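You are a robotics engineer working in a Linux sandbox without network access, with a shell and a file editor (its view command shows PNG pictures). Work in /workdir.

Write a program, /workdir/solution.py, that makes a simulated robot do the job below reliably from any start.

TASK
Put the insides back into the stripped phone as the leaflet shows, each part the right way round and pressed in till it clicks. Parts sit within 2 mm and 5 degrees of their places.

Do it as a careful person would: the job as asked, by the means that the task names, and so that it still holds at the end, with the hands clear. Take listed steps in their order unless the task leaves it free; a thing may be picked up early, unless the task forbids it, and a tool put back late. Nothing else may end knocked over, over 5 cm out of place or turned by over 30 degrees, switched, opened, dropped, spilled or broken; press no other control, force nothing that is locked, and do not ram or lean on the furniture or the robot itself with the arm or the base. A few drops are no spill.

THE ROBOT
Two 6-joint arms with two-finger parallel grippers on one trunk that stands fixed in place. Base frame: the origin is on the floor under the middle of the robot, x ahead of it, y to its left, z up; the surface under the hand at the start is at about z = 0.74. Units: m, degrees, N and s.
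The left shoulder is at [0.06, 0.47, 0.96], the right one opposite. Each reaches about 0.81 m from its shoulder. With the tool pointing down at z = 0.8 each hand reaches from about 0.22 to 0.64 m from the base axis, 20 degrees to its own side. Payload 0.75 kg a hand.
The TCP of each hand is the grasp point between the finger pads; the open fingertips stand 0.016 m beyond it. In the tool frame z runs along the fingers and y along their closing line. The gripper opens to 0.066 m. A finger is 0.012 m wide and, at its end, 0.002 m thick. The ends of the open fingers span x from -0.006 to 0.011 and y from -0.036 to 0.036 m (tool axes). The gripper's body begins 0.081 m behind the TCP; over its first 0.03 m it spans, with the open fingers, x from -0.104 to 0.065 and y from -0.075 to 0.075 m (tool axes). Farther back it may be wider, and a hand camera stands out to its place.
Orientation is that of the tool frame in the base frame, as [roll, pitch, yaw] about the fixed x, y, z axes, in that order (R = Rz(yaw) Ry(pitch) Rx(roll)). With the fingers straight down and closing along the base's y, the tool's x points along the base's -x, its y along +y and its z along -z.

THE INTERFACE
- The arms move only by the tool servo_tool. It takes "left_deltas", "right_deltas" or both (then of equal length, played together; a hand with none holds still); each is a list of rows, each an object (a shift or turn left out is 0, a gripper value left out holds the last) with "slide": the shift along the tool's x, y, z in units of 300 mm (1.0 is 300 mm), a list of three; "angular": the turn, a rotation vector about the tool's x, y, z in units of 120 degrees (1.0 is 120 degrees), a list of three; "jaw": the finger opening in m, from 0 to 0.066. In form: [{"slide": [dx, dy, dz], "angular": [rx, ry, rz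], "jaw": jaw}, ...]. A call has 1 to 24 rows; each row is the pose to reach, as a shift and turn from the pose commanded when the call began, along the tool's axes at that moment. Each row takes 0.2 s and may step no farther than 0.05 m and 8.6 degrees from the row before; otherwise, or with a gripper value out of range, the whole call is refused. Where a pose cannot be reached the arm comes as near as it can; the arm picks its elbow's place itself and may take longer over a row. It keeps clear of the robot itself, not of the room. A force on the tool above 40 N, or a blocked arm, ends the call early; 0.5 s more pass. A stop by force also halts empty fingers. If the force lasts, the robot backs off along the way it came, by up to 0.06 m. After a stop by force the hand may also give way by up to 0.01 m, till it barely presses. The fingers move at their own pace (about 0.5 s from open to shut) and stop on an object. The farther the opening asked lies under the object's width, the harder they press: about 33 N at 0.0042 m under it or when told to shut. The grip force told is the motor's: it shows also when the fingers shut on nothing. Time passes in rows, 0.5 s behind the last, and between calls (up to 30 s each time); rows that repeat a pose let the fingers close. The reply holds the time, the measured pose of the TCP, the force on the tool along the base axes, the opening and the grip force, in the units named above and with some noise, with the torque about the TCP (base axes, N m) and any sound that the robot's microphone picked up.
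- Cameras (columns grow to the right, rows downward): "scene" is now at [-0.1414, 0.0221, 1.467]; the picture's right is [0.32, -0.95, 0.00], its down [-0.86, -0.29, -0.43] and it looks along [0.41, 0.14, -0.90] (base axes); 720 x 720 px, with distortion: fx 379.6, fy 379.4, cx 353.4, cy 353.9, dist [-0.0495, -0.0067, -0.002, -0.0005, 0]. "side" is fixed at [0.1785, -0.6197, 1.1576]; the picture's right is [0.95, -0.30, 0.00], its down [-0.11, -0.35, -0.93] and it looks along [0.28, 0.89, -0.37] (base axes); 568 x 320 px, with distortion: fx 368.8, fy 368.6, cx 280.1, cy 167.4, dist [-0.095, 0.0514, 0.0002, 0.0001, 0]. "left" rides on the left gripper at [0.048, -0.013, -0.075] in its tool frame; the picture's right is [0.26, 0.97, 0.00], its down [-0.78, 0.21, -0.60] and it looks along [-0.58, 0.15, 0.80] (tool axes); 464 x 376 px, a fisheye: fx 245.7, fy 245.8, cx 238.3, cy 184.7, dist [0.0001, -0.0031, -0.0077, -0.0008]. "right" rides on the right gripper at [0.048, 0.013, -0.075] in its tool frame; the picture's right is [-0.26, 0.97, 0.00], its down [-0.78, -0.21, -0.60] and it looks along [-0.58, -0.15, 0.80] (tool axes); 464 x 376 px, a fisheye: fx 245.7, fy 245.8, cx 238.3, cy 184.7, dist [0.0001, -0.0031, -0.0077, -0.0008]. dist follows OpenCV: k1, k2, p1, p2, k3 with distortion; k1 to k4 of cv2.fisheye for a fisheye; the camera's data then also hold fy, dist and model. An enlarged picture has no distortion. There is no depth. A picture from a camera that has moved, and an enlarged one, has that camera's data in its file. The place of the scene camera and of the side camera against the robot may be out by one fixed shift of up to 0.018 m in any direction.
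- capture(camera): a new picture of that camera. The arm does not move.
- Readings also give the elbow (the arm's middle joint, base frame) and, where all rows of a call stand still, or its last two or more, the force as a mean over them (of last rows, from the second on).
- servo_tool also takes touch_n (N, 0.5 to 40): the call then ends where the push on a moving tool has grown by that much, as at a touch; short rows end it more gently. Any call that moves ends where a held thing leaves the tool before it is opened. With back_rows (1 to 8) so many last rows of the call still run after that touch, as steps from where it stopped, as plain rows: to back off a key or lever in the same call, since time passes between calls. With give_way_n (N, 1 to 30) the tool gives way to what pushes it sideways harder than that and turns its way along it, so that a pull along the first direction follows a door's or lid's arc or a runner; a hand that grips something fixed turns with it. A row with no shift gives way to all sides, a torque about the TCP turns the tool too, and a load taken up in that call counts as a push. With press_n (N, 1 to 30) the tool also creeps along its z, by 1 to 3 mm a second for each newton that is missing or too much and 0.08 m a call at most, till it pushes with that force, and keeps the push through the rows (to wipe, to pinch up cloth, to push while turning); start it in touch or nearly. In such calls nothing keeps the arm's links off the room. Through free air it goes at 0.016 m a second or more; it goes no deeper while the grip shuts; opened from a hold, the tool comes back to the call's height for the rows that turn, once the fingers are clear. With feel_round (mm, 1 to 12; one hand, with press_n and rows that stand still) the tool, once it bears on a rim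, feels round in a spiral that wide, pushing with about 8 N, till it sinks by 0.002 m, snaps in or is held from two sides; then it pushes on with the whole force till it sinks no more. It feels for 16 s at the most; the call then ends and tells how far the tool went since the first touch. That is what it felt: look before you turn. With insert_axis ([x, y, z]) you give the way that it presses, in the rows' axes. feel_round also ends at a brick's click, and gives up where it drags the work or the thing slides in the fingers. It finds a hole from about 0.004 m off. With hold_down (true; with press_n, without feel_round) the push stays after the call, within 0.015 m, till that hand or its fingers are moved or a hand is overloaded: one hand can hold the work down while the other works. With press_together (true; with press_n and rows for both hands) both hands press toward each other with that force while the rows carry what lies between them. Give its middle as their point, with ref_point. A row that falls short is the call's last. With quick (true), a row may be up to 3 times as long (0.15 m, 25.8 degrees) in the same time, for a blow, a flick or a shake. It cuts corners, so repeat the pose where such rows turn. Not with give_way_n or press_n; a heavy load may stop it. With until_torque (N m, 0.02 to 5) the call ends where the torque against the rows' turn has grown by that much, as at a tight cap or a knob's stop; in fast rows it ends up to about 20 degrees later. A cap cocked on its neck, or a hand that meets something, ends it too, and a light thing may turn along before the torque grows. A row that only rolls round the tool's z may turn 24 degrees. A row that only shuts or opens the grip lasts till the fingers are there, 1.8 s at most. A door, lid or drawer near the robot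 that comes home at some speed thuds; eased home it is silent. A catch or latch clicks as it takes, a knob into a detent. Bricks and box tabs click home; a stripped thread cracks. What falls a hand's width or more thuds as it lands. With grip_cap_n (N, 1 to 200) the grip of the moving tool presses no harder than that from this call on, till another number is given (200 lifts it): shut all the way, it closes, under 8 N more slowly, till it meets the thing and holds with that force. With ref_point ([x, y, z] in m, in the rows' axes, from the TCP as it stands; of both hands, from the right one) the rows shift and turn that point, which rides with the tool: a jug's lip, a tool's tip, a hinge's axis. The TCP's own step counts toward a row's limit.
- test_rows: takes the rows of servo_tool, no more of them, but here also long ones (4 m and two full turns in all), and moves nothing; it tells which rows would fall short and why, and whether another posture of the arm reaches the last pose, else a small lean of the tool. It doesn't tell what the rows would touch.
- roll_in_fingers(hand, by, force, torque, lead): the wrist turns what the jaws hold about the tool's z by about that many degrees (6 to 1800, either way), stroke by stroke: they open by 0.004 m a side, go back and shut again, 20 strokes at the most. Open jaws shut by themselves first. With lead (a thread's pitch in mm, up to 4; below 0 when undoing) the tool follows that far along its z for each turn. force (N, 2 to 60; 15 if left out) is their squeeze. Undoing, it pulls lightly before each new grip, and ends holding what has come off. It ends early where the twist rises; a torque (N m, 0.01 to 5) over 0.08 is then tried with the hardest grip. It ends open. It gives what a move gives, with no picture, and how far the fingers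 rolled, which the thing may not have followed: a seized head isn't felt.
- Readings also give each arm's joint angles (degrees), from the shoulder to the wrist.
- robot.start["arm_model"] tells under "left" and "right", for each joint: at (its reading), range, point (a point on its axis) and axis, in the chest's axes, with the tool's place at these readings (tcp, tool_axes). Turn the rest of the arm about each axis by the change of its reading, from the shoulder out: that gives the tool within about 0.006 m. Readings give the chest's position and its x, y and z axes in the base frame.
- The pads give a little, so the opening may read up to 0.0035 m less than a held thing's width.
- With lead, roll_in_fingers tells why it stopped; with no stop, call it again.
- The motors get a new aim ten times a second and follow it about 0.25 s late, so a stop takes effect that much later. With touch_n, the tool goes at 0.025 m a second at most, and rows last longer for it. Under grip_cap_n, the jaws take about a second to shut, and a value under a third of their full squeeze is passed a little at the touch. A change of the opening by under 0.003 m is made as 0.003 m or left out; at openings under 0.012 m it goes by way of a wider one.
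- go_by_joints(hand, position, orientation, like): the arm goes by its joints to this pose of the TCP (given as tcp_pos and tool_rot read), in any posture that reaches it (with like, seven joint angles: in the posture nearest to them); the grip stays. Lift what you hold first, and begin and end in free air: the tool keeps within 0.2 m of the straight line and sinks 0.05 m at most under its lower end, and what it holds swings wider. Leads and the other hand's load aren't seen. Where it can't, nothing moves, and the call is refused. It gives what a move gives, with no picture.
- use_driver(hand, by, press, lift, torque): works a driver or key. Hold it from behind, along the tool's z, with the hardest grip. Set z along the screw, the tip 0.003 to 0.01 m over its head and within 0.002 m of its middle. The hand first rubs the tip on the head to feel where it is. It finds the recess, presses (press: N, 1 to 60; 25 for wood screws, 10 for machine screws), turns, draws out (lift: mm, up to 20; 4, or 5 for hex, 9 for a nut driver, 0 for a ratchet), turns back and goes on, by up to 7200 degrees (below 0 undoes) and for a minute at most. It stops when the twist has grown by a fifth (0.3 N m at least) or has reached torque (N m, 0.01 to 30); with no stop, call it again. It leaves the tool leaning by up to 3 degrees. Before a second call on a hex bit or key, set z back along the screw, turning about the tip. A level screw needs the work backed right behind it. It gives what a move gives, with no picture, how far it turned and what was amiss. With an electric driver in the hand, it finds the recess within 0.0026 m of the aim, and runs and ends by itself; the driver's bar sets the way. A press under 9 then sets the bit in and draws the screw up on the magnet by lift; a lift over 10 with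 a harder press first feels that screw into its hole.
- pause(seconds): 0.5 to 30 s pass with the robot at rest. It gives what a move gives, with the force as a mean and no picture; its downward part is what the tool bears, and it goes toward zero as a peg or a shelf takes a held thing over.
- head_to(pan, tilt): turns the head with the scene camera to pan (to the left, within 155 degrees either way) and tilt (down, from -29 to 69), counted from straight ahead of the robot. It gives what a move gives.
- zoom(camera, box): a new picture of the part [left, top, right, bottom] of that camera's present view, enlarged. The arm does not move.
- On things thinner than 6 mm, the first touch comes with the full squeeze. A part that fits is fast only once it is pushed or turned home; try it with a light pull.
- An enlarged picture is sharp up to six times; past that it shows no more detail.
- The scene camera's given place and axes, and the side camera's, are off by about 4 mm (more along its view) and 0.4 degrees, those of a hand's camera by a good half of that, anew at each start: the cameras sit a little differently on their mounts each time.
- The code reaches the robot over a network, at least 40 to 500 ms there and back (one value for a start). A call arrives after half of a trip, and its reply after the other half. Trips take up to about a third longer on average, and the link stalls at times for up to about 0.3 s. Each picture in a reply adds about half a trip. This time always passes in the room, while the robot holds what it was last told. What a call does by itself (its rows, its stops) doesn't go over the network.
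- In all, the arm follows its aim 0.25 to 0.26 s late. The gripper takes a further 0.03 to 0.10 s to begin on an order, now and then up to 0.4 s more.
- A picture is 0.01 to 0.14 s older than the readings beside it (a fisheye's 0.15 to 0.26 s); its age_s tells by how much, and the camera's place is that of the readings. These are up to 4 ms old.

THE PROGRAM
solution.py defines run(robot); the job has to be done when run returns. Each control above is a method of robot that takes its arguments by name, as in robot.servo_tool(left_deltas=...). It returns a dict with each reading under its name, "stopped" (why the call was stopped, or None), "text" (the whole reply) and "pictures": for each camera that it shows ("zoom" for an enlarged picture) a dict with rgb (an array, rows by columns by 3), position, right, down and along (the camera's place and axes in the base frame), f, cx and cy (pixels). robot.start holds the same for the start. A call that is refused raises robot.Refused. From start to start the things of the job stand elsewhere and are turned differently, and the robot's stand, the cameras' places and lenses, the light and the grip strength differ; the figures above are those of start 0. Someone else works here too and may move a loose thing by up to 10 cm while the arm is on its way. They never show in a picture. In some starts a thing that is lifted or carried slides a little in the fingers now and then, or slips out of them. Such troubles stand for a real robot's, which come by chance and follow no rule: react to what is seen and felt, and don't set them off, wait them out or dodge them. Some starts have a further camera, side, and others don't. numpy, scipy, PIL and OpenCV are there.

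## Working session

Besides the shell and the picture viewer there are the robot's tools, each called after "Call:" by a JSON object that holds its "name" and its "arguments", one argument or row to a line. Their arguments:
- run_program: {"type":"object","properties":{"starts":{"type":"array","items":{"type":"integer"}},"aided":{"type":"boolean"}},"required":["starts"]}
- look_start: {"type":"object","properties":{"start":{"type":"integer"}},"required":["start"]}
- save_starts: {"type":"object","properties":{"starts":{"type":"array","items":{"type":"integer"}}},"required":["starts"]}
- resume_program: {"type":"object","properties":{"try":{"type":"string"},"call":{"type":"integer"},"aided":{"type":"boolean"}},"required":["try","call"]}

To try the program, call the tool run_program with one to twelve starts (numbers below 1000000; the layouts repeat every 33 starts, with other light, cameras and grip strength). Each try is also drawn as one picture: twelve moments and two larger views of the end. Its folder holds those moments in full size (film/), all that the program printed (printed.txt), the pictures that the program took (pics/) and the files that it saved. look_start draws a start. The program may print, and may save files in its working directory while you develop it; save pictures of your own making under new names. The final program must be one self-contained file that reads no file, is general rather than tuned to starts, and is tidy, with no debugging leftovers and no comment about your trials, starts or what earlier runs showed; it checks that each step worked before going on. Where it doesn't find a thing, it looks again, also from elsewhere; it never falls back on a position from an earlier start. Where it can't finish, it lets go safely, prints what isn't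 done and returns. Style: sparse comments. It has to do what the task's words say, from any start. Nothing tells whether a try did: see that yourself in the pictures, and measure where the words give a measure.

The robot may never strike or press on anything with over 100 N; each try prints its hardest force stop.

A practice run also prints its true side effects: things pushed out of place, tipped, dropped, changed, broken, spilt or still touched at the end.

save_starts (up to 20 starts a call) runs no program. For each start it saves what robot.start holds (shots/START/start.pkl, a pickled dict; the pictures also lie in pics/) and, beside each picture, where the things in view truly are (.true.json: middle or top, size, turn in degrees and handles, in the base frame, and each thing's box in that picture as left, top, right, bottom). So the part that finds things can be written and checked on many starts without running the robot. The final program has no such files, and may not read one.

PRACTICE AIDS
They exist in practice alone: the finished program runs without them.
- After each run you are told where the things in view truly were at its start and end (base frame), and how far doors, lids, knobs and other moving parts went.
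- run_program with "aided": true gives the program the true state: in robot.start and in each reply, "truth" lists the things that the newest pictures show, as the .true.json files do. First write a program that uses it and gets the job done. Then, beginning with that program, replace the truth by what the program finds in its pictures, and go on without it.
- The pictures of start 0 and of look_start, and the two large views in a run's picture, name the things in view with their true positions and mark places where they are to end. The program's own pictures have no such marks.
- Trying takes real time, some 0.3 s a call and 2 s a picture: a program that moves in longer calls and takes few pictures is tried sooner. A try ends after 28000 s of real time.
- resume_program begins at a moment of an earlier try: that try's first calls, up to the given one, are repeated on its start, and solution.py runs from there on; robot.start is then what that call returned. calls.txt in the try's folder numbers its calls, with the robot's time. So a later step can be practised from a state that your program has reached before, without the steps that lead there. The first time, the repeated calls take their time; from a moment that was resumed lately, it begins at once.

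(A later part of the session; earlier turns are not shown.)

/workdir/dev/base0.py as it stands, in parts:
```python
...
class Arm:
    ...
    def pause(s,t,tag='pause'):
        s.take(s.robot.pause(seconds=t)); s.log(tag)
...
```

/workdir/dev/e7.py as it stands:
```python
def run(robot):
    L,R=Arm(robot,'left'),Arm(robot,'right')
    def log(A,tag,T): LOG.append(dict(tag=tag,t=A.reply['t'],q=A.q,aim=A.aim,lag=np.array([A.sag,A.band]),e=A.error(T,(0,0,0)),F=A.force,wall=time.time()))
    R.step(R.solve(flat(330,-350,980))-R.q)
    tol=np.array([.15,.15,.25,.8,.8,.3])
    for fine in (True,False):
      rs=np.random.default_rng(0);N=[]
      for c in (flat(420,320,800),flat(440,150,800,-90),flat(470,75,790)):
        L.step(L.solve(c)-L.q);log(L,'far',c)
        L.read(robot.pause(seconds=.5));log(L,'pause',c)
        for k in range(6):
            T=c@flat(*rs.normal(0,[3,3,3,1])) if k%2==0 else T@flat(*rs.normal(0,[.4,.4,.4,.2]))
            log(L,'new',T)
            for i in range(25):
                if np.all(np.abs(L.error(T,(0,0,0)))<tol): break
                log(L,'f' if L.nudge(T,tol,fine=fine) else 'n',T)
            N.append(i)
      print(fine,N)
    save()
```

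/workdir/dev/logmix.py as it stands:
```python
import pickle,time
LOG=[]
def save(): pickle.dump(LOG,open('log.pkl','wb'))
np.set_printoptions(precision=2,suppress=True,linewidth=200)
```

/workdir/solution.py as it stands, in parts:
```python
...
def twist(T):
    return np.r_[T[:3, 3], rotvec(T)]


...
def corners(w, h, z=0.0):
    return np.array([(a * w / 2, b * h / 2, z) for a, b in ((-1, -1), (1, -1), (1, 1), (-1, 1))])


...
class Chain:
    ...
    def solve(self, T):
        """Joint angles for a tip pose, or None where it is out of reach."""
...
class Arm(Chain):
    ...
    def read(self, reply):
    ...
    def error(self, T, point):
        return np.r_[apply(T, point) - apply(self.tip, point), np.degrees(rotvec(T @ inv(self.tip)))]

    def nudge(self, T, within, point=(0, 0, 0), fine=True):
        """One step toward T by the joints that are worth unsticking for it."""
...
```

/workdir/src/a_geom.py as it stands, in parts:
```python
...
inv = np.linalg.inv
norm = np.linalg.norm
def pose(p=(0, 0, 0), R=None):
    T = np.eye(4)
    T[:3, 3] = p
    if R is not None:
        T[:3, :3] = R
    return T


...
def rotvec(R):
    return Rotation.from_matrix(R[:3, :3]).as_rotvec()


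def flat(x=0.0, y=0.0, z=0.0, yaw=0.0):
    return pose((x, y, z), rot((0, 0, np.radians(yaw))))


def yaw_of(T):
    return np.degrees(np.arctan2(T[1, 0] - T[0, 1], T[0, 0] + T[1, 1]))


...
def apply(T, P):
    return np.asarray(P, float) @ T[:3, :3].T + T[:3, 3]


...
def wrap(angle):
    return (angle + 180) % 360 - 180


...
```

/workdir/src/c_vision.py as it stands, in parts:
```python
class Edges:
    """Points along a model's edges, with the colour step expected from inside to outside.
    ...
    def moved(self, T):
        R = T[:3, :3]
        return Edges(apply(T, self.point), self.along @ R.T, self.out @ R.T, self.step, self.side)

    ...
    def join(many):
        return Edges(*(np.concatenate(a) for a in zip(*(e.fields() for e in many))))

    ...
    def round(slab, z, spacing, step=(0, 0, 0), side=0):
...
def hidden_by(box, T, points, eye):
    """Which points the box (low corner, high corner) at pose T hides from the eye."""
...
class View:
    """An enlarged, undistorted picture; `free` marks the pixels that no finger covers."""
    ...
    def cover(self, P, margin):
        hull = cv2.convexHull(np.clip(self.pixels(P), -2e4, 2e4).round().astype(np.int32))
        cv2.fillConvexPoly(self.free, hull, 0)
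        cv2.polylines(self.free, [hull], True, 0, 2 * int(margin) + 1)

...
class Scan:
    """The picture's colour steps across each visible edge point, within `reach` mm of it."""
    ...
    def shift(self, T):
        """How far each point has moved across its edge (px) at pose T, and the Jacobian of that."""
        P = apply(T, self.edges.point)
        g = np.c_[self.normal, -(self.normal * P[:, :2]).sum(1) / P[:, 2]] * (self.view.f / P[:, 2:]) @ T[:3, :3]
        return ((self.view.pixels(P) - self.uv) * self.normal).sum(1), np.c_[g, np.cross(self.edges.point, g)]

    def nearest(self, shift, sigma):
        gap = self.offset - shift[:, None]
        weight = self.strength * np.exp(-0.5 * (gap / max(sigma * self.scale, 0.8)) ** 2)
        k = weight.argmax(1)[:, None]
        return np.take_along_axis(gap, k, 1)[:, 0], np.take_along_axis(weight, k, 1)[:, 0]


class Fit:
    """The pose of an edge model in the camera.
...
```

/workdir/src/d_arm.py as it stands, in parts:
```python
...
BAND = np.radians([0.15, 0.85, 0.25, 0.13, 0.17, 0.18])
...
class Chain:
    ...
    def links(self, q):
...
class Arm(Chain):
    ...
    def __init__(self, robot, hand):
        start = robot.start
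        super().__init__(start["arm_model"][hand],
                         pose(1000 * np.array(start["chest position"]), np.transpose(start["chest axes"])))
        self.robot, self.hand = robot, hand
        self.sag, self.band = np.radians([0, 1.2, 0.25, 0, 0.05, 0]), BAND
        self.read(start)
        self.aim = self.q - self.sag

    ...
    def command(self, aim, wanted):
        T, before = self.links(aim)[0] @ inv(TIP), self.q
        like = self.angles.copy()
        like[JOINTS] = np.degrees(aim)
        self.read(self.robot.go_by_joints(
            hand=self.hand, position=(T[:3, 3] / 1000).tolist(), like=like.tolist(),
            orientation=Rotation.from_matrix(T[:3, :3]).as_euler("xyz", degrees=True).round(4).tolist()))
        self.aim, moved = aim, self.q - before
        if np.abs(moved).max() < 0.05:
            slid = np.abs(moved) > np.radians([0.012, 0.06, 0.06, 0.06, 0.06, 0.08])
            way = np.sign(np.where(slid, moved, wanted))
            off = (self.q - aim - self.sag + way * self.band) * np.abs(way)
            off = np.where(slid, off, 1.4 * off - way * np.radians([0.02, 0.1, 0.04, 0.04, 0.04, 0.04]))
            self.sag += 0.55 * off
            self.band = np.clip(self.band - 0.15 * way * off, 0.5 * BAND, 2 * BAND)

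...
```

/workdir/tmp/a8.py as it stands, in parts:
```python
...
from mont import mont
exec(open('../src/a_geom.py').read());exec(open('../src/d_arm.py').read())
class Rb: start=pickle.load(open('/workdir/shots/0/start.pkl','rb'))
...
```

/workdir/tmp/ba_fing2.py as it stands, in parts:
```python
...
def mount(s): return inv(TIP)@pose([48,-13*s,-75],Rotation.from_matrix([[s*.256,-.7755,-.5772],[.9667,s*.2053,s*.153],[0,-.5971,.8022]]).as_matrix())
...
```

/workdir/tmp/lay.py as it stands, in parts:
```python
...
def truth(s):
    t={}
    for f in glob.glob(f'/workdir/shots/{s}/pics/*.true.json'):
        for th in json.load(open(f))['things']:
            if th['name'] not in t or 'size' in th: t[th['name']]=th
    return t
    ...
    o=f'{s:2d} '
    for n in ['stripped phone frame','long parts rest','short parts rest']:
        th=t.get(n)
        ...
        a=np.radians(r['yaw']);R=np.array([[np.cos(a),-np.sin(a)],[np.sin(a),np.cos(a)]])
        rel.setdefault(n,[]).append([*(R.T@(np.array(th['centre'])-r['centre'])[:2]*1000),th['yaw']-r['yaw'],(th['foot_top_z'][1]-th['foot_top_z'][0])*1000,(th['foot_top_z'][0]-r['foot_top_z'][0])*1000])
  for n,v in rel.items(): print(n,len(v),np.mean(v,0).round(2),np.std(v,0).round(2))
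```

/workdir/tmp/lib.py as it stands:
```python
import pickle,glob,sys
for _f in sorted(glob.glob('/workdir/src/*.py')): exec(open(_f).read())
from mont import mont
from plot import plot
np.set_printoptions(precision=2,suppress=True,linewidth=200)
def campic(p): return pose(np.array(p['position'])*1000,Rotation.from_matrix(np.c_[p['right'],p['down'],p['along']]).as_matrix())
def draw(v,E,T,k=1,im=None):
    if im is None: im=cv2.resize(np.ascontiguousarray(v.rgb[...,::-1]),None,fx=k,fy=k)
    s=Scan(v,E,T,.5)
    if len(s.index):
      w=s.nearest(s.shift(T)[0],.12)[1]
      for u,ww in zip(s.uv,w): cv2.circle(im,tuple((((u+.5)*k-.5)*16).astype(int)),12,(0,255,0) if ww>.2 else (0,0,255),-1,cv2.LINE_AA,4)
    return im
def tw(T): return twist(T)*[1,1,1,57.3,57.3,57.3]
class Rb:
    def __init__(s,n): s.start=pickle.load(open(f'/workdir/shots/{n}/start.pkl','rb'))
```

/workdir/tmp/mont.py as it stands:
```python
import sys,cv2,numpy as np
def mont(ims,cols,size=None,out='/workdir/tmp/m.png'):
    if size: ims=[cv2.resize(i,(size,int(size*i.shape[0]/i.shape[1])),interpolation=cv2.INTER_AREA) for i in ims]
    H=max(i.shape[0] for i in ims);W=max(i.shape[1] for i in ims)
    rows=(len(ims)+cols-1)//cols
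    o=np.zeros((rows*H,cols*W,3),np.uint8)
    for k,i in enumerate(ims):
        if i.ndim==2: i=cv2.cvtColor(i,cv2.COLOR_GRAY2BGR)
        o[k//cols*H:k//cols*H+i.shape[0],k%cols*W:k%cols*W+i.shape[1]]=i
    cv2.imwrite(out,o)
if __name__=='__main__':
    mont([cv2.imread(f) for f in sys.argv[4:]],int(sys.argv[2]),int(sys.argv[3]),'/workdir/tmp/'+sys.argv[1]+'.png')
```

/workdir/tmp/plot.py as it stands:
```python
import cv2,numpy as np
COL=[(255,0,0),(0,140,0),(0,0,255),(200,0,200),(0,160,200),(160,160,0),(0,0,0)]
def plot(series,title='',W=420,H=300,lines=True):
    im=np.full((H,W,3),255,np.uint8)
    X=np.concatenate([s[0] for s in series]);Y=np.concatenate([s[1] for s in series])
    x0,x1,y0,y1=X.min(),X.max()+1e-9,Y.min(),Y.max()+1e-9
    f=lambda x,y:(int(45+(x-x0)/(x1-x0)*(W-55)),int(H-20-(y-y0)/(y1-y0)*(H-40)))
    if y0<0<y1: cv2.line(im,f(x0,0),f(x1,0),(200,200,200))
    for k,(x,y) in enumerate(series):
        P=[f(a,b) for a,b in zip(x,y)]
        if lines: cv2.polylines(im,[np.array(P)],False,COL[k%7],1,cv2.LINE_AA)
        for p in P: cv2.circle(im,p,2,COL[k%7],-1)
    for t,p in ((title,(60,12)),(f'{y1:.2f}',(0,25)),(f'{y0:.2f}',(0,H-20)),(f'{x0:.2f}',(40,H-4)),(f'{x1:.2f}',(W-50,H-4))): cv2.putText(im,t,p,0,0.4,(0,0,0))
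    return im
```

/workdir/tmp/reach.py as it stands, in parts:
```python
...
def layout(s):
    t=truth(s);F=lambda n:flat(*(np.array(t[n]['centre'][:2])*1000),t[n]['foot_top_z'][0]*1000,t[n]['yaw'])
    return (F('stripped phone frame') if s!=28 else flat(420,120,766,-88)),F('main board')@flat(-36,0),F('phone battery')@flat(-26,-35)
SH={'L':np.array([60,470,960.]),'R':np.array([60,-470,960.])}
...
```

```bash
cd /workdir && cat > src/c_wmodels.py <<'E'
class Model:
    """A thing's edges, with the boxes (low corner, high corner) that it fills."""

    def __init__(self, edges, boxes=()):
        self.edges, self.boxes = Edges.join(edges), list(boxes)
        self.radius = norm(self.edges.point[:, :2], axis=1).max()

    def visible(self, T, others=()):
        eye, hidden = inv(T)[:3, 3], np.zeros(len(self.edges), bool)
        for model, at in [(self, T), *others]:
            for box in model.boxes:
                hidden |= hidden_by(box, inv(T) @ at, self.edges.point, eye)
        return self.edges[~hidden]


def part_model(name):
    body, *details = SHAPES[name]
    spacing = np.clip(max(body[2:4]) / 45, 0.5, 1)
    edges = [Edges.round(body, body[5], spacing, side=1), Edges.round(body, body[6], spacing, side=-1)]
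    for i, slab in enumerate(details):
        under = [s for s in SHAPES[name][:i + 1]
                 if np.all(2 * np.abs(np.subtract(s[:2], slab[:2])) + slab[2:4] <= s[2:4])]
        step = np.subtract(under[-1][7], slab[7])
        edges += [Edges.round(slab, slab[5], spacing, step, 1), Edges.round(slab, slab[6], spacing, step, -1)]
    boxes = []
    for x, y, w, h, r, foot, top, _ in SHAPES[name]:
        half = np.array([w, h]) / 2 - 0.3 * min(r, w / 2) - 0.05
        if top - foot > 0.5:
            boxes.append(((*((x, y) - half), foot), (*((x, y) + half), top - 0.05)))
    return Model(edges, boxes)


def phone_model():
    edges = [Edges.round((*at, *np.add(SHAPES[name][0][2:4], 0.7), 0), RIBS, 1, (1, 1, 1))
             for name, at in PLACES.items() if name not in COVERS]
    edges += [Edges.round((0, 0, 152, 74, 5), RIM, 1, (1, -2, 0)), Edges.round((0, 0, 147.85, 68.9, 3), RIM, 1),
              Edges.round((0, 0, 189.5, 111.6, 6), -0.5, 3)]
    for a in (-1, 1):
        edges += [Edges.round((55 * a, 44.2 * b, 23.8, 11.4, 1), 5, 1, (-1, 0, 0)) for b in (-1, 1)]
        edges += [Edges.round((83 * a, 0, 11.8, 39.9, 1), 5, 1, (-1, 0, 0)),
                  Edges.round((107.4 * a, 0, 9.2, 9.2, 9), -14, 1, (-1, -1, -1))]
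    return Model(edges, [((-75.9, -36.9, 0), (75.9, -34.6, 7.4)), ((-75.9, 34.6, 0), (75.9, 36.9, 7.4)),
                         ((-75.9, -36.9, 0), (-74.1, 36.9, 7.4)), ((74.1, -36.9, 0), (75.9, 36.9, 7.4)),
                         ((-94, -54, -20), (94, 54, -1))])


def finger(side, opening, up):
    """A finger's section at a height over its tip: inner near, inner far, outer far and outer near corner."""
    inner, outer = opening / 2 - 0.09 + 0.097 * up, opening / 2 + 1.58 + 0.464 * up
    near, far = -5 - 0.185 * up, 5 + 0.353 * up
    return np.array([(near, inner, up), (far, inner, up), (far, outer, up), (near, outer, up)]) * (1, side, 1)


def finger_edges(opening):
    edges = []
    for s in (-1, 1):
        low, high, inward = finger(s, opening, 0), finger(s, opening, 22), (0, -s, 0.097)
        for a, b, out, side, n in ((low[3], high[3], (-1, s, 0), 0, 22), (low[0], low[3], (-1, 0, -1), 0, 3),
                                   (low[0], low[1], inward, 1, 16), (low[1], high[1], inward, 1, 22),
                                   (low[0], high[0], inward, -1, 22)):
            edges.append(Edges(np.linspace(a, b, n + 2)[1:-1], np.tile((b - a) / norm(b - a), (n, 1)),
                               np.tile(np.array(out, float), (n, 1)), np.ones((n, 3)), np.full(n, side)))
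    return Edges.join(edges)


PARTS = {name: part_model(name) for name in PLACES}
PHONE = phone_model()
E
cat >> src/c_vision.py <<'E'

def candidates(view, edges, T, radius, turn, cell, scales=(1.0,), count=4):
    """Likely poses of a model in the camera, within `radius` mm and `turn` degrees of T in its plane."""
    level, eye = np.median(edges.point[:, 2]), inv(T)[:3, 3]
    size = int(1.25 * norm(edges.point[:, :2], axis=1).max() / cell) + 4
    half = size + int(radius / cell) + 1
    K = np.array([[view.f, 0, view.centre[0]], [0, view.f, view.centre[1]], [0, 0, 1]])
    H = K @ np.c_[cell * T[:3, :2], apply(T, (-half * cell, -half * cell, level))]
    blurred = cv2.GaussianBlur(view.image, (0, 0), 0.4 * cell * view.f / norm(eye))
    top, free = (cv2.warpPerspective(a, H, (2 * half + 1,) * 2, flags=cv2.WARP_INVERSE_MAP | cv2.INTER_LINEAR)
                 for a in (blurred, view.free))
    slope = cv2.Sobel(top, -1, 1, 0) + 1j * cv2.Sobel(top, -1, 0, 1)
    slope *= cv2.erode(free, np.ones((5, 5)))[..., None] / np.hypot(norm(slope, axis=2, keepdims=True), 60)
    doubled = np.dstack([slope, (slope ** 2).sum(2)]).astype(np.complex64)
    planes = [cv2.GaussianBlur(a, (0, 0), 0.6) for a in (doubled.real, doubled.imag)]
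    stride = np.degrees(2.4 / size)
    found = []
    for yaw in np.linspace(-turn, turn, 2 * round(turn / stride) + 1) if turn > stride / 2 else [0.0]:
        e = edges.moved(flat(yaw=yaw))
        e = e[e.side * (e.out * (e.point - eye)).sum(1) <= 0]
        at = e.point + (eye - e.point) * ((level - e.point[:, 2]) / (eye[2] - e.point[:, 2]))[:, None]
        out = e.out[:, :1] + 1j * e.out[:, 1:2]
        value = np.c_[e.step / (norm(e.step, axis=1, keepdims=True) + 1e-9) * out, out ** 2]
        for scale in scales:
            stencil = np.zeros((2 * size + 1, 2 * size + 1, 4), np.complex64)
            u, v = np.clip(np.round(at[:, :2] * scale / cell).astype(int) + size, 0, 2 * size).T
            np.add.at(stencil, (v, u), value / len(e))
            score = sum(cv2.matchTemplate(a, b.copy(), cv2.TM_CCORR)
                        for a, b in zip(planes, (stencil.real, stencil.imag)))
            v, u = np.nonzero(score == cv2.dilate(score, np.ones((5, 5))))
            for k in np.argsort(-score[v, u])[:count]:
                found.append((score[v[k], u[k]], (u[k] + size - half) * cell, (v[k] + size - half) * cell, yaw, scale))
    best = []
    for c in sorted(found, reverse=True):
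        if len(best) < count and all(np.hypot(c[1] - b[1], c[2] - b[2]) > 3 * cell or abs(wrap(c[3] - b[3])) > 3 * stride
                                     for b in best):
            best.append(c)
    poses = [T @ flat(x, y, level, yaw) for _, x, y, yaw, _ in best]
    return [pose(P[:3, 3] / b[4], P[:3, :3]) @ flat(z=-level) for P, b in zip(poses, best)]


E
cat > tmp/t1.py <<'E'
from lib import *
from lay import truth
import time
t=truth(0)
L=pickle.load(open('../runs/008_start0/log.pkl','rb'))+pickle.load(open('../runs/009_start0/log.pkl','rb'))
ims=[]
for l in L:
    if 'pic' not in l or not l['box'] or l['cam']=='scene' or l['box'][2]-l['box'][0]<200: continue
    n=l['tag'].split('|')[0];m=n.replace('phone battery','battery')
    if n=='phone': M=PHONE;n='stripped phone frame'
    elif m in PARTS: M=PARTS[m]
    else: continue
    v=View(l['pic']);T=inv(campic(l['pic']))@flat(*np.array(t[n]['centre'][:2])*1000,t[n]['foot_top_z'][0]*1000,t[n]['yaw'])
    t0=time.time()
    cell=max(M.radius/40,.5,norm(T[:3,3])/v.f)
    C=candidates(v,M.visible(T),T,30 if M is PHONE else 100,10 if M is PHONE else 180,cell,(.9,.95,1,1.05,1.1) if M is PHONE else (1,));t1=time.time()
    F=[Fit([v],M.visible(c),c,2.5*cell,(10,10,10,3,3,10)) for c in C]
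    print(l['tag'],round(t1-t0,2),round(time.time()-t1,2),[(round(f.share,2).item(),int(norm((f.T-T)[:3,3])),int(yaw_of(inv(T)@f.T))) for f in F if f.count])
E
cd tmp && python3 t1.py
```

```text
phone|0 0.32 0.19 [(0.91, 5, -1), (0.49, 11, -2), (0.48, 20, -1), (0.25, 12, 8)]
phone|90 0.31 0.18 [(0.98, 4, -1), (0.48, 19, -1), (0.54, 9, -1), (0.26, 36, -1)]
phone|-90 0.3 0.15 [(0.93, 7, -1), (0.48, 8, -1), (0.55, 23, -1), (0.32, 17, 4)]
main board|0 3.7 0.03 [(1.0, 2, -1), (0.62, 5, -2), (1.0, 2, -1), (0.56, 3, -8)]
earpiece|0 5.08 0.02 [(0.95, 2, -2), (0.68, 7, 177), (0.66, 9, 177), (0.71, 4, -2)]
front camera|0 3.26 0.02 [(0.92, 2, -2), (0.69, 6, 177), (0.7, 5, 177), (0.93, 2, -2)]
main camera|0 5.03 0.02 [(0.84, 3, -2), (0.68, 97, 90), (0.76, 96, -3), (0.69, 6, 176)]
wide camera|0 4.97 0.02 [(0.87, 3, -2), (0.75, 47, 86), (0.71, 3, 177), (0.7, 3, 177)]
zoom camera|0 4.4 0.02 [(0.93, 4, -2), (0.77, 47, -92), (0.67, 7, 177), (0.65, 41, -91)]
board shield|0 4.36 0.05 [(0.99, 2, -1), (0.99, 2, -1), (0.3, 26, 177), (0.99, 2, -1)]
charging coil|0 3.67 0.04 [(1.0, 2, -1), (0.93, 2, 178), (0.93, 2, 88), (0.93, 2, -91)]
main board|-90 4.18 0.03 [(0.99, 3, -1), (0.99, 3, -1), (0.61, 2, -2), (0.4, 2, 8)]
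earpiece|-90 5.73 0.02 [(0.93, 3, -1), (0.71, 9, 178), (0.7, 7, 179), (0.74, 4, -1)]
front camera|-90 3.56 0.02 [(0.78, 3, -2), (0.63, 4, 177), (0.58, 2, 168), (0.4, 4, -116)]
main camera|-90 5.6 0.03 [(0.87, 4, -1), (0.71, 6, -92), (0.62, 5, 177), (0.57, 6, -103)]
wide camera|-90 5.24 0.02 [(0.75, 4, -2), (0.74, 80, 86), (0.6, 91, -1), (0.73, 48, 87)]
zoom camera|-90 4.47 0.02 [(0.88, 4, -2), (0.76, 7, 176), (0.72, 38, -91), (0.77, 50, -92)]
board shield|-90 4.07 0.03 [(0.98, 3, -1), (0.97, 3, -1), (0.35, 27, 178), (0.49, 96, 161)]
charging coil|-90 3.5 0.03 [(1.0, 3, -1), (0.93, 3, 177), (0.93, 3, 88), (0.93, 3, -92)]
charging board|0 3.97 0.02 [(0.99, 10, -1), (0.6, 47, 177), (0.53, 34, -1), (0.65, 46, -2)]
loudspeaker|0 4.61 0.02 [(0.96, 11, -1), (0.79, 11, -1), (0.74, 15, 178), (0.8, 11, -1)]
vibration motor|0 7.37 0.02 [(0.85, 11, -1), (0.56, 10, 178), (0.85, 56, -92), (0.48, 9, 179)]
phone battery|0 2.48 0.03 [(0.9, 9, -1), (0.91, 4, 178), (0.82, 19, 179), (0.48, 64, 178)]
speaker cover|0 3.18 0.02 [(0.97, 10, -1), (0.8, 9, -1), (0.62, 84, -2), (0.62, 96, -3)]
charging board|90 3.88 0.02 [(0.96, 11, -2), (0.69, 35, -1), (0.64, 35, -1), (0.55, 35, -1)]
loudspeaker|90 4.58 0.02 [(0.94, 12, -2), (0.82, 14, 0), (0.74, 14, 0), (0.7, 16, 178)]
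vibration motor|90 6.85 0.02 [(0.88, 10, -1), (0.7, 58, 91), (0.51, 8, 177), (0.52, 8, 178)]
phone battery|90 2.38 0.03 [(0.98, 10, -1), (0.59, 65, -179), (0.6, 8, 178), (0.63, 70, 0)]
speaker cover|90 3.46 0.02 [(0.95, 10, -1), (0.66, 7, -4), (0.59, 74, 89), (0.65, 143, 0)]
main board|0 3.5 0.02 [(1.0, 2, -1), (0.87, 2, -2), (0.62, 5, -2), (1.0, 2, -1)]
earpiece|0 4.02 0.03 [(0.63, 4, -2), (0.54, 3, -2), (0.54, 4, 177), (0.59, 3, 177)]
front camera|0 2.6 0.02 [(0.86, 4, -2), (0.66, 5, 178), (0.87, 4, -2), (0.66, 5, 178)]
main camera|0 3.98 0.03 [(0.91, 2, -2), (0.57, 3, 88), (0.56, 5, 177), (0.56, 2, 88)]
wide camera|0 3.52 0.02 [(0.8, 3, -2), (0.63, 5, 177), (0.67, 13, 86), (0.63, 5, 177)]
zoom camera|0 3.06 0.02 [(0.82, 43, -98), (0.88, 6, -1), (0.85, 45, -90), (0.82, 43, -101)]
board shield|0 3.63 0.02 [(1.0, 2, -2), (1.0, 2, -2), (0.29, 24, 177), (0.37, 107, 177)]
charging coil|0 2.88 0.02 [(1.0, 4, -2), (0.93, 4, 177), (0.93, 4, 87), (0.94, 4, -92)]
main board|-70 3.27 0.02 [(0.95, 5, -2), (0.94, 6, -1), (0.67, 7, -3), (0.53, 4, -90)]
earpiece|-70 4.21 0.02 [(0.73, 5, -2), (0.63, 11, -179), (0.38, 13, 178), (0.57, 5, 176)]
front camera|-70 2.38 0.02 [(0.87, 6, -1), (0.67, 9, 178), (0.62, 37, -179), (0.87, 6, -2)]
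main camera|-70 3.58 0.02 [(0.83, 6, -2), (0.6, 5, -178), (0.62, 7, -93), (0.82, 6, -3)]
wide camera|-70 3.57 0.02 [(0.81, 6, -1), (0.64, 8, -89), (0.74, 3, -178), (0.65, 8, -88)]
zoom camera|-70 3.34 0.03 [(0.73, 39, -93), (0.82, 6, -2), (0.71, 10, -179), (0.91, 48, -92)]
board shield|-70 3.77 0.02 [(0.99, 5, -1), (0.35, 28, 178), (0.91, 6, -1), (0.35, 29, 176)]
charging coil|-70 3.18 0.03 [(0.98, 5, -1), (0.91, 5, 88), (0.91, 5, 178), (0.91, 5, -91)]
main board|70 3.61 0.03 [(1.0, 3, -2), (0.58, 117, 178), (0.4, 129, 179), (0.99, 3, -2)]
earpiece|70 5.1 0.03 [(0.78, 3, -4), (0.62, 3, 174), (0.52, 4, 174), (0.67, 2, 177)]
front camera|70 2.86 0.02 [(0.82, 4, -2), (0.72, 11, 176), (0.84, 4, -2), (0.72, 11, 178)]
main camera|70 4.44 0.03 [(0.84, 5, -2), (0.61, 10, 172), (0.54, 8, 177), (0.83, 4, -2)]
wide camera|70 3.88 0.03 [(0.81, 6, -2), (0.67, 5, 83), (0.68, 9, 178), (0.67, 38, 88)]
zoom camera|70 3.88 0.03 [(0.8, 5, -2), (0.84, 44, -96), (0.69, 43, -91), (0.67, 11, 177)]
board shield|70 4.2 0.02 [(0.96, 3, -1), (0.35, 23, 177), (0.96, 3, -1), (0.61, 83, 177)]
charging coil|70 3.19 0.03 [(1.0, 2, -1), (0.93, 2, 88), (0.93, 2, -91), (0.93, 2, 178)]
charging board|0 3.89 0.02 [(0.99, 9, -1), (0.64, 50, 177), (0.65, 48, -3), (0.65, 52, -3)]
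loudspeaker|0 4.24 0.03 [(0.61, 9, -1), (0.47, 9, 178), (0.47, 10, -1), (0.42, 10, -1)]
vibration motor|0 6.05 0.02 [(0.84, 9, 0), (0.4, 9, 176), (0.47, 9, 175), (0.39, 9, 177)]
phone battery|0 2.51 0.06 [(0.91, 3, 178), (0.86, 16, 178), (0.94, 8, -1), (0.78, 4, 177)]
speaker cover|0 3.6 0.02 [(0.91, 9, -1), (0.76, 71, 177), (0.62, 31, -2), (0.64, 69, -2)]
charging board|-70 3.97 0.02 [(0.89, 11, -1), (0.71, 43, 176), (0.69, 47, 175), (0.56, 52, 177)]
loudspeaker|-70 4.61 0.03 [(0.95, 12, -1), (0.77, 15, -1), (0.7, 20, 178), (0.8, 11, -1)]
vibration motor|-70 6.66 0.02 [(0.86, 11, -1), (0.66, 56, 88), (0.64, 18, 178), (0.87, 57, -91)]
phone battery|-70 2.48 0.03 [(0.62, 67, 175), (0.76, 22, 176), (0.81, 10, 177), (0.98, 9, -1)]
speaker cover|-70 3.57 0.02 [(0.96, 11, -1), (0.77, 11, 178), (0.49, 16, 0), (0.96, 11, -2)]
charging board|70 4.42 0.03 [(0.87, 10, -1), (0.6, 32, 0), (0.64, 36, -1), (0.56, 32, 0)]
loudspeaker|70 4.01 0.03 [(0.83, 10, -2), (0.52, 9, 179), (0.54, 11, 1), (0.63, 17, 0)]
vibration motor|70 5.18 0.03 [(0.56, 15, -178), (0.87, 12, 0), (0.55, 28, -170), (0.66, 55, 90)]
phone battery|70 2.52 0.03 [(0.96, 9, -1), (0.61, 61, -179), (0.65, 69, 177), (0.7, 19, -91)]
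speaker cover|70 3.53 0.03 [(1.0, 8, -1), (1.0, 8, -1), (0.31, 66, -178), (0.31, 62, -179)]
```

```bash
cd /workdir && cat > src/e_hand.py <<'E'
def camera_pose(picture):
    axes = np.c_[picture["right"], picture["down"], picture["along"]]
    return pose(1000 * np.array(picture["position"]), Rotation.from_matrix(axes).as_matrix())


class Hand(Arm):
    def __init__(self, robot, hand):
        super().__init__(robot, hand)
        self.lens = robot.start["pictures"][hand]
        self.mount = inv(self.tip) @ camera_pose(self.lens)

    @property
    def camera(self):
        return self.tip @ self.mount

    def rest(self, seconds=0.5):
        self.read(self.robot.pause(seconds=seconds))

    def rows(self, rows, **options):
        self.read(self.robot.servo_tool(**{f"{self.hand}_deltas": rows}, **options))

    def jaw(self, opening, **options):
        self.rows([{"jaw": float(np.clip(opening, 0, 66)) / 1000}] * 2, **options)

    def view(self, points):
        """An enlarged picture round points given in the camera's frame."""
        r = np.hypot(points[:, 0], points[:, 1]) + 1e-9
        uv = points[:, :2] * (np.arctan2(r, points[:, 2]) / r)[:, None] * self.lens["f"]
        uv += self.lens["cx"], self.lens["cy"]
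        low = np.clip(uv.min(0), (30, 0), (390, 290))
        high = np.clip(uv.max(0), low + 36, (440, 340))
        view = View(self.robot.zoom(camera=self.hand, box=[int(a) for a in (*low, *high)])["pictures"]["zoom"])
        return view

    def masked(self, points):
        view = self.view(points)
        for side in (-1, 1):
            hull = np.vstack([finger(side, self.width, up) for up in (0, 65)])
            view.cover(apply(inv(self.mount), hull), 2 + 0.003 * view.f)
        return view

    def calibrate(self):
        T = inv(self.mount)
        views = [self.view(apply(T @ flat(0, s * self.width / 2), np.vstack([corners(20, 18, -6), corners(20, 26, 24)])))
                 for s in (-1, 1)]
        edges = finger_edges(self.width)
        fit = max((Fit(views, edges, T @ flat(0, y, z), 3, (5, 5, 5, 0.1, 0.1, 0.1))
                   for y in (-3, 0, 3) for z in (-6, -2, 2)), key=lambda f: f.count)
        self.mount = inv(fit.T)
        return fit, views, edges
E
cat > dev/x_common.py <<'E'
IMS=[]
def draw(v,E,T,im=None):
    if im is None: im=np.ascontiguousarray(v.rgb[...,::-1])
    s=Scan(v,E,T,.5)
    if len(s.index):
      w=s.nearest(s.shift(T)[0],.12)[1]
      for u,ww in zip(s.uv,w): cv2.circle(im,tuple((u*16).astype(int)),10,(0,255,0) if ww>.2 else (0,0,255),-1,cv2.LINE_AA,4)
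    return im
def show(im,tag):
    cv2.putText(im,tag,(4,14),0,.5,(0,255,255));cv2.imwrite(f'd{len(IMS):03d}.png',im);IMS.append(tag)
def tw(T): return twist(T)*[1,1,1,57.3,57.3,57.3]
def truth(r,n):
    t={t['name']:t for t in r['truth']}[n]
    return flat(*np.array(t['centre'][:2])*1000,t['foot_top_z'][0]*1000,t['yaw'])
def far(H,T): H.step(H.solve(T)-H.q)
def settle(H,T,tol,point=(0,0,0),n=25):
    for i in range(n):
        if np.all(np.abs(H.error(T,point))<tol): break
        H.nudge(T,np.array(tol),point)
    print('   settle',i,H.error(T,point))
def see(H,M,W,radius,tag,area=None,others=()):
    H.rest();T=inv(H.camera)@W
    v=H.masked(apply(T,corners(*[1.5*M.radius+2*radius+8]*2) if area is None else area))
    others=[(m,inv(H.camera)@t) for m,t in others]
    cell=max(M.radius/40,.5,norm(T[:3,3])/v.f)
    C=candidates(v,M.visible(T,others),T,radius,8,cell,(.93,1,1.07)) if radius>3 else [T]
    f=max((Fit([v],M.visible(c,others),c,2.5*cell if radius>3 else radius,(10,10,10,3,3,10)) for c in C),key=lambda f:f.count)
    show(draw(v,M.visible(f.T,others),f.T),tag);print(tag,round(f.share,2),f.count,tw(inv(T)@f.T))
    LOG.append(dict(tag=tag,view=dict(rgb=v.rgb,f=v.f,cx=v.centre[0],cy=v.centre[1]),free=v.free,T=f.T,tip=H.tip,mount=H.mount,w=H.width))
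    return H.camera@f.T
def extra(r): return [l for l in r['text'].split('\n') if not l.startswith(('left_','right_','chest','head','t:'))]
E
cat > dev/x1.py <<'E'
def run(robot):
    L,R=Hand(robot,'left'),Hand(robot,'right')
    far(R,flat(330,-350,980))
    n='main camera';M=PARTS[n];W=truth(robot.start,n);P=truth(robot.start,'stripped phone frame')
    far(L,flat(360,350,800));L.rest();m=L.mount
    f,vs,E=L.calibrate();print('cal',f.share,tw(L.mount@inv(m)))
    for v in vs: show(draw(v,E,f.T),'cal')
    G=flat(0,0,3.5,90)
    L.jaw(24);far(L,W@flat(z=25)@G)
    W=see(L,M,W,15,'p25');far(L,W@flat(z=8)@G)
    W=see(L,M,W,2,'p8');settle(L,W@G,[.6,.6,.4,1,1,1])
    W=see(L,M,W,2,'p0');settle(L,W@G,[.6,.6,.4,1,1,1])
    L.jaw(0,grip_cap_n=15);print('grip',L.width,L.squeeze,extra(L.reply))
    W=see(L,M,W,2,'gripped');held=inv(L.tip)@W;print('held',tw(held@G))
    far(L,flat(z=35)@L.tip)
    W=see(L,M,L.tip@held,2,'lifted');held=inv(L.tip)@W;print('held',tw(held@G))
    S=flat(*PLACES[n]);A=apply(S,corners(60,60,5));pt=held[:3,3]
    far(L,P@S@flat(z=30)@inv(held))
    P=see(L,PHONE,P,15,'ph30',others=[(M,L.tip@held)])
    far(L,P@S@flat(z=12)@inv(held))
    P=see(L,PHONE,P,2,'ph12',A,others=[(M,L.tip@held)])
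    for z,t in ((8.5,.5),(5.6,.25),(5.4,.25)):
        settle(L,P@S@flat(z=z)@inv(held),[t,t,.4,1,1,1],pt)
        P=see(L,PHONE,P,1,f'ph{z}',A,others=[(M,L.tip@held)]);print('  part in pocket',tw(inv(P@S)@L.tip@held))
    L.jaw(18.5);print('open',L.width,extra(L.reply))
    def state(tag):
        nonlocal P
        P=see(L,PHONE,P,1.5,tag,A,others=[(M,P@S@flat(z=3))]);W=see(L,M,P@S@flat(z=3),2,tag);print('  ==',tw(inv(P@S)@W))
    state('released')
    far(L,flat(z=12)@L.tip);L.jaw(0);state('up')
    settle(L,P@S@flat(0,0,12,90),[.6,.6,.6,1,1,1]);state('over')
    for F in (5,10,20,30):
        L.rows([{}]*10,press_n=F);print('press',F,L.force,L.reply.get('left_mean force'),tw(inv(P@S)@L.tip),extra(L.reply))
    state('pressed')
    far(L,P@S@flat(0,0,25,90));L.jaw(40);state('end')
    save()
E
cat > mk.sh <<'E'
#!/bin/sh
cd /workdir; for f in src/*.py "$@"; do cat $f; echo; echo; done > solution.py; python3 -m py_compile solution.py
E
chmod +x mk.sh; ./mk.sh dev/logmix.py dev/x_common.py dev/x1.py
```

```text
(no output)
```

Call:
{"name": "run_program", "arguments": {
  "starts": [0],
  "aided": true
}}

```text
start 0: the program ran to its end; ended at 80 s after 97 calls; force stops 0; side effects: none; picture: runs/019_start0/film.png
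truly, at the start (base frame, m): main board middle [0.423, 0.318, 0.755], turned -85.0 degrees; charging board middle [0.404, -0.053, 0.755], turned -86.0 degrees; earpiece middle [0.415, 0.403, 0.755], turned -85.0 degrees; front camera middle [0.418, 0.368, 0.756], turned -85.0 degrees; main camera middle [0.344, 0.302, 0.757], turned -85.0 degrees; wide camera middle [0.336, 0.391, 0.756], turned -85.0 degrees; zoom camera middle [0.34, 0.346, 0.756], turned 5.0 degrees; loudspeaker middle [0.324, -0.061, 0.755], turned -86.0 degrees; vibration motor middle [0.327, -0.106, 0.755], turned 4.0 degrees; phone battery middle [0.409, -0.127, 0.755], turned -86.0 degrees; board shield middle [0.502, 0.325, 0.754], turned -85.0 degrees; speaker cover middle [0.33, -0.15, 0.754], turned -86.0 degrees; charging coil middle [0.496, 0.395, 0.754], turned -85.0 degrees; stripped phone frame middle [0.44, 0.13, 0.764], turned -86.0 degrees; short parts rest middle [0.372, -0.103, 0.747], turned -86.0 degrees; long parts rest middle [0.419, 0.354, 0.747], turned -85.0 degrees
truly, at the end (base frame, m): main board middle [0.423, 0.318, 0.755], turned -85.0 degrees; charging board middle [0.404, -0.053, 0.755], turned -86.0 degrees; earpiece middle [0.415, 0.403, 0.755], turned -85.0 degrees; front camera middle [0.418, 0.368, 0.756], turned -85.0 degrees; main camera middle [0.46, 0.197, 0.768], turned -85.0 degrees; wide camera middle [0.336, 0.391, 0.756], turned -85.0 degrees; zoom camera middle [0.34, 0.346, 0.756], turned 5.0 degrees; loudspeaker middle [0.324, -0.061, 0.755], turned -86.0 degrees; vibration motor middle [0.327, -0.106, 0.755], turned 4.0 degrees; phone battery middle [0.409, -0.127, 0.755], turned -86.0 degrees; board shield middle [0.502, 0.325, 0.754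], turned -85.0 degrees; speaker cover middle [0.33, -0.15, 0.754], turned -86.0 degrees; charging coil middle [0.496, 0.395, 0.754], turned -85.0 degrees; stripped phone frame middle [0.441, 0.13, 0.764], turned -86.0 degrees; long parts rest middle [0.419, 0.354, 0.747], turned -85.0 degrees; leaflet middle [0.7, 0.099, 0.871], turned -89.0 degrees
.22  1.76  0.47]
   settle 6 [ 0.51  0.23 -0.05  0.24  0.52 -0.12]
p0 0.89 269 [ 0.    0.91 -0.7   1.07  1.01  0.35]
   settle 6 [-0.44  0.14  0.39 -0.25 -0.48  0.1 ]
grip 14.4 13.1 ["left joints allow a turn about the tool's z of: [210.0, -130.0]"]
gripped 0.93 228 [-0.3  -0.72  1.78 -1.52 -1.76 -0.01]
held [-1.34 -0.01  1.93 -2.18  1.17  0.02]
lifted 0.94 229 [-0.3  -0.01  1.12  0.13  0.02  0.03]
held [-1.26  0.    1.76 -2.15  1.06 -0.02]
ph30 0.95 2116 [-5.14 -2.   -0.88 -1.14  1.63 -1.56]
ph12 0.97 465 [ 0.23  0.26  0.86 -0.22 -0.02  0.01]
   settle 1 [-0.41  0.13 -0.32  0.18  0.12  0.06]
ph8.5 0.96 449 [ 0.33  0.07 -0.11  0.05 -0.08 -0.02]
  part in pocket [-0.09  0.2   8.91  0.05 -0.1  -0.05]
   settle 11 [ 0.17 -0.06  0.04  0.25  0.54  0.03]
ph5.6 0.92 441 [-0.43 -0.04 -0.04  0.56 -0.29 -0.13]
  part in pocket [ 0.34 -0.11  5.69 -0.02  0.01  0.11]
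   settle 6 [ 0.19 -0.05 -0.19 -0.06 -0.05 -0.06]
ph5.4 0.89 423 [-0.13 -0.13  0.12  0.47 -0.48 -0.11]
  part in pocket [-0.26 -0.37  5.81 -0.6   0.6   0.24]
open 18.2 ["left joints allow a turn about the tool's z of: [210.0, -130.0]"]
released 0.88 441 [ 0.22 -0.25 -0.16  0.06  0.02 -0.02]
released 0.98 276 [-0.3  -0.5   1.57 -1.01  0.65  0.24]
  == [-0.3  -0.5   4.57 -1.01  0.65  0.24]
up 0.78 392 [ 0.1  -0.38  0.37 -1.27  0.04  0.54]
up 0.26 71 [ 0.77 -1.83  6.38  3.45 -2.95 -0.9 ]
  == [ 0.77 -1.83  9.38  3.45 -2.95 -0.9 ]
   settle 6 [-0.11  0.11  0.19 -0.07 -0.11  0.04]
over 0.83 403 [ 0.27 -0.12 -0.14  0.3   0.09  0.05]
over 0.83 209 [ 0.71 -2.72  7.55 -5.22 -1.81 -0.99]
  == [ 0.71 -2.72 10.55 -5.22 -1.81 -0.99]
press 5 [0.3 1.3 9.5] [-0.2, 0.42, 5.47] [ 2.74  3.65  8.76 -0.07 -1.07 89.88] ["left joints allow a turn about the tool's z of: [210.0, -140.0]"]
press 10 [-1.7  2.  10.5] [-1.24, 1.59, 10.5] [ 2.74  3.7   8.44  0.01 -1.16 89.85] ["left joints allow a turn about the tool's z of: [210.0, -140.0]"]
press 20 [-5.8  4.2 21.6] [-5.26, 5.07, 19.99] [ 2.91  5.41  3.35  0.26 -1.54 89.76] ["left joints allow a turn about the tool's z of: [210.0, -140.0]"]
press 30 [-11.8   9.2  31.9] [-9.82, 8.14, 30.5] [ 3.03  5.53  3.25  0.29 -1.61 89.75] ["left joints allow a turn about the tool's z of: [210.0, -140.0]"]
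pressed 0.64 339 [ 0.88  1.45 -0.87 -0.94  1.41 -0.19]
pressed 0.37 88 [-0.68  0.56  1.01 -0.26  2.29  1.22]
  == [-0.68  0.56  4.01 -0.26  2.29  1.22]
end 0.85 534 [-1.09  0.15  0.82  0.8  -1.12 -0.21]
end 1.0 301 [ 0.42 -0.83  2.73 -1.15 -2.94  0.29]
  == [ 0.42 -0.83  5.73 -1.15 -2.94  0.29]
```

```bash
cd /workdir && head -4 runs/019_start0/printed.txt; cd runs/019_start0; python3 ../../tmp/mont.py m 4 400 d00{0,4,5,6,7}.png d01{1,2,3,4,6,8}.png d020.png
```

```text
cal 1.0 [ 0.01  0.76  0.31 -0.    0.03  0.04]
p25 0.93 280 [-3.6  -0.83  0.2  -1.05  2.22 -2.02]
p8 0.94 283 [-0.1   0.75 -0.07  0.22  1.76  0.47]
   settle 6 [ 0.51  0.23 -0.05  0.24  0.52 -0.12]
```

View /workdir/tmp/m.png

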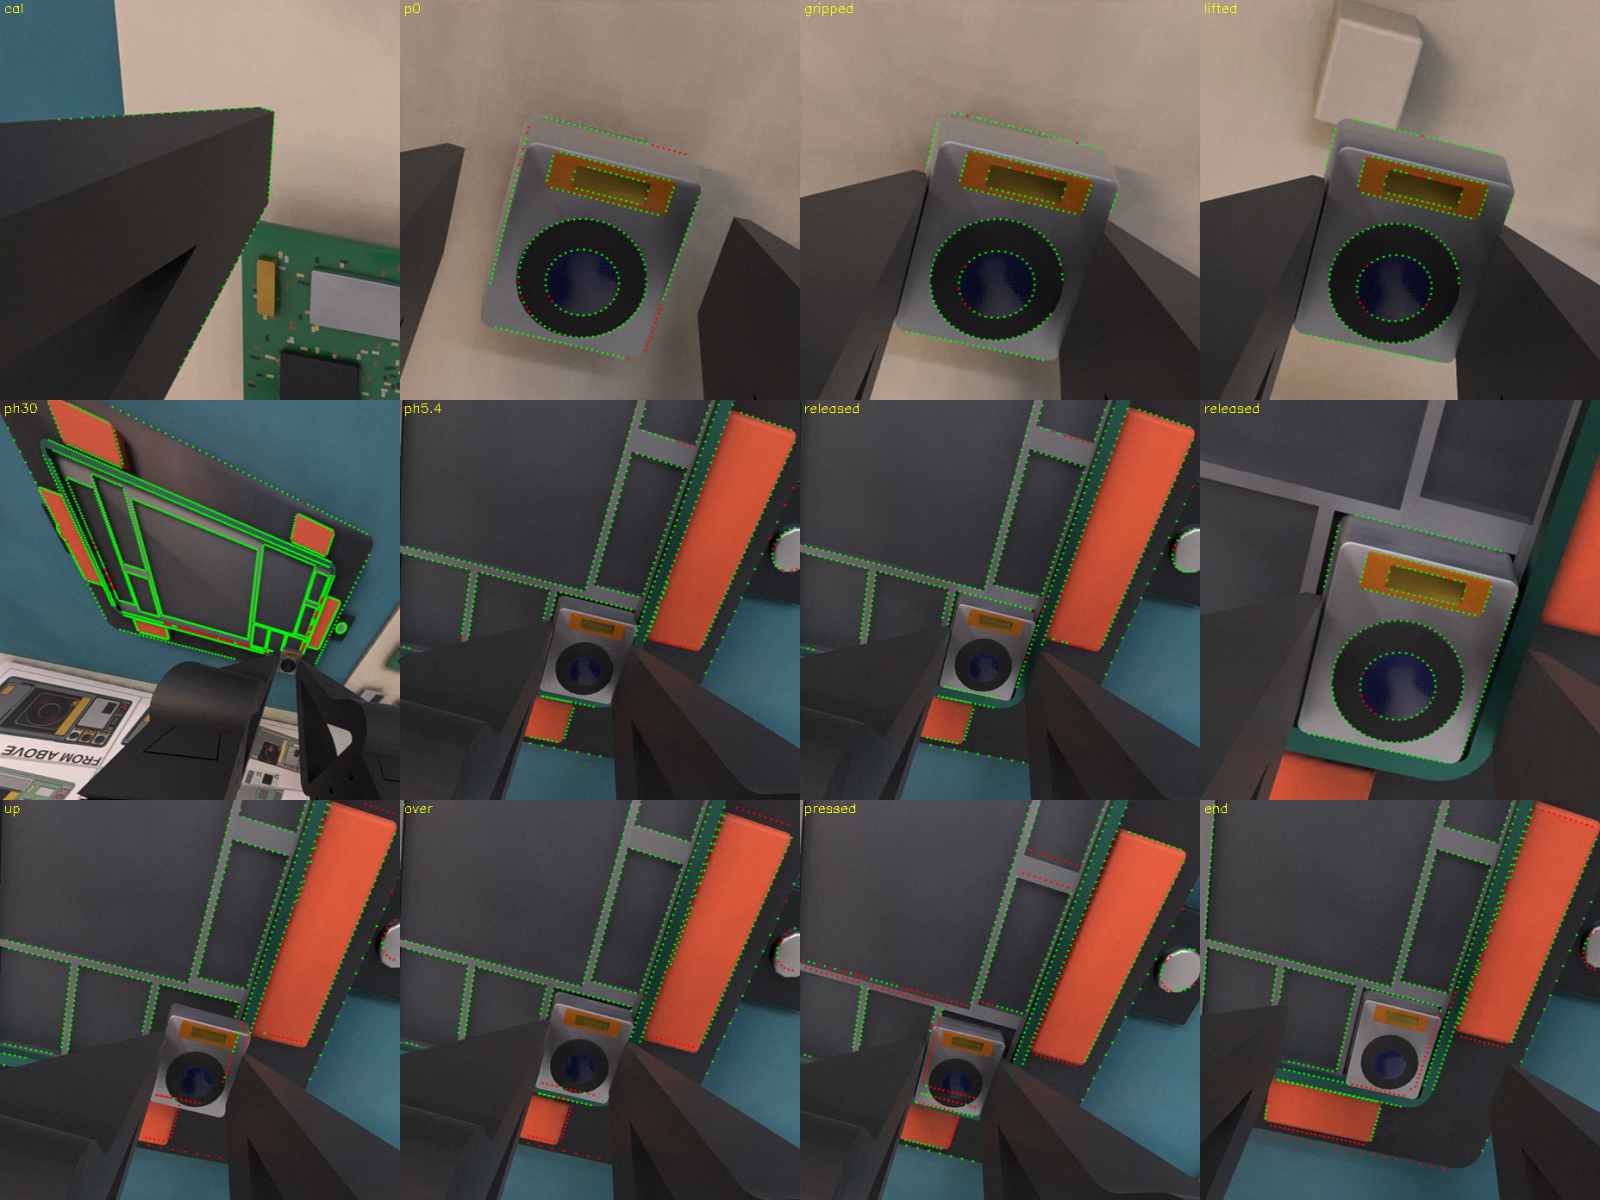

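```bash
cd /workdir && python3 - <<'E'
s=open('src/d_arm.py').read()
a=s.index("        self.aim, moved = aim, self.q - before")
s=s[:a]+'''        self.aim, moved, way = aim, self.q - before, np.sign(wanted)
        slid = moved * way > np.radians([0.015, 0.08, 0.06, 0.06, 0.06, 0.08])
        self.extra = np.where(slid, 0, np.maximum(self.extra * way, 0) + 0.3 * BAND) * way
        if np.abs(moved).max() < 0.1:
            off = (self.q - aim - self.sag + way * self.band) * slid
            self.sag += 0.3 * off
            self.band = np.clip(self.band - 0.2 * way * off, 0.5 * BAND, 2 * BAND)

    def step(self, change):
        """Moves the joints by `change`, holding the idle ones in the middle of their bands."""
        way, centred = np.sign(change), self.q + change - self.sag
        aim = centred + way * (self.band + np.maximum(self.extra * way, 0))
        if not change[1::2].any():
            # A command that keeps the last one's orientation lands with much less scatter.
            keep = self.links(self.aim)[0]
            if np.any(np.abs(self.turned(centred, keep) - centred) > np.radians([1, 0.35, 1, 0.12, 1, 0.2])):
                keep = self.links(centred)[0]
            aim = self.turned(aim, keep)
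        self.command(aim, change)

    def turned(self, q, T):
        q = q.copy()
        for _ in range(3):
            now, axes, _ = self.links(q)
            q[1::2] += np.linalg.solve(axes[1::2].T, rotvec(T @ inv(now)))
        return q

    def error(self, T, point):
        return np.r_[apply(T, point) - apply(self.tip, point), np.degrees(rotvec(T @ inv(self.tip)))]

    def nudge(self, T, within, point=(0, 0, 0)):
        """One step toward T by the joints that are worth unsticking for it."""
        _, axes, points = self.links(self.q)
        J = np.vstack([np.cross(axes, apply(self.tip, point) - points).T, np.degrees(axes.T)]) / np.c_[within]
        error = self.error(T, point) / within
        best, lowest = None, np.inf
        for code in range(1, 64):
            free = (code >> np.arange(6)) & 1 > 0
            change = np.zeros(6)
            change[free] = np.linalg.lstsq(J[:, free], error, rcond=None)[0]
            left = np.abs(J @ change - error)
            cost = 0.3 * left @ left + 30 * max(left.max() - 0.85, 0) + 0.1 * free.sum() + free[1::2].any() + free[1]
            if cost < lowest:
                best, lowest = change, cost
        self.step(best)
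        return not best[1::2].any()
'''
s=s.replace("""0.05, 0]), BAND
""","""0.05, 0]), BAND
        self.extra = np.zeros(6)
""")
open('src/d_arm.py','w').write(s)
s=open('dev/e7.py').read()
s=s.replace("for fine in (True,False):","for fine in (True,):").replace(",fine=fine","")
open('dev/e7.py','w').write(s)
E
cat src/a_geom.py src/d_arm.py dev/logmix.py dev/e7.py > solution.py
```

```text
(no output)
```

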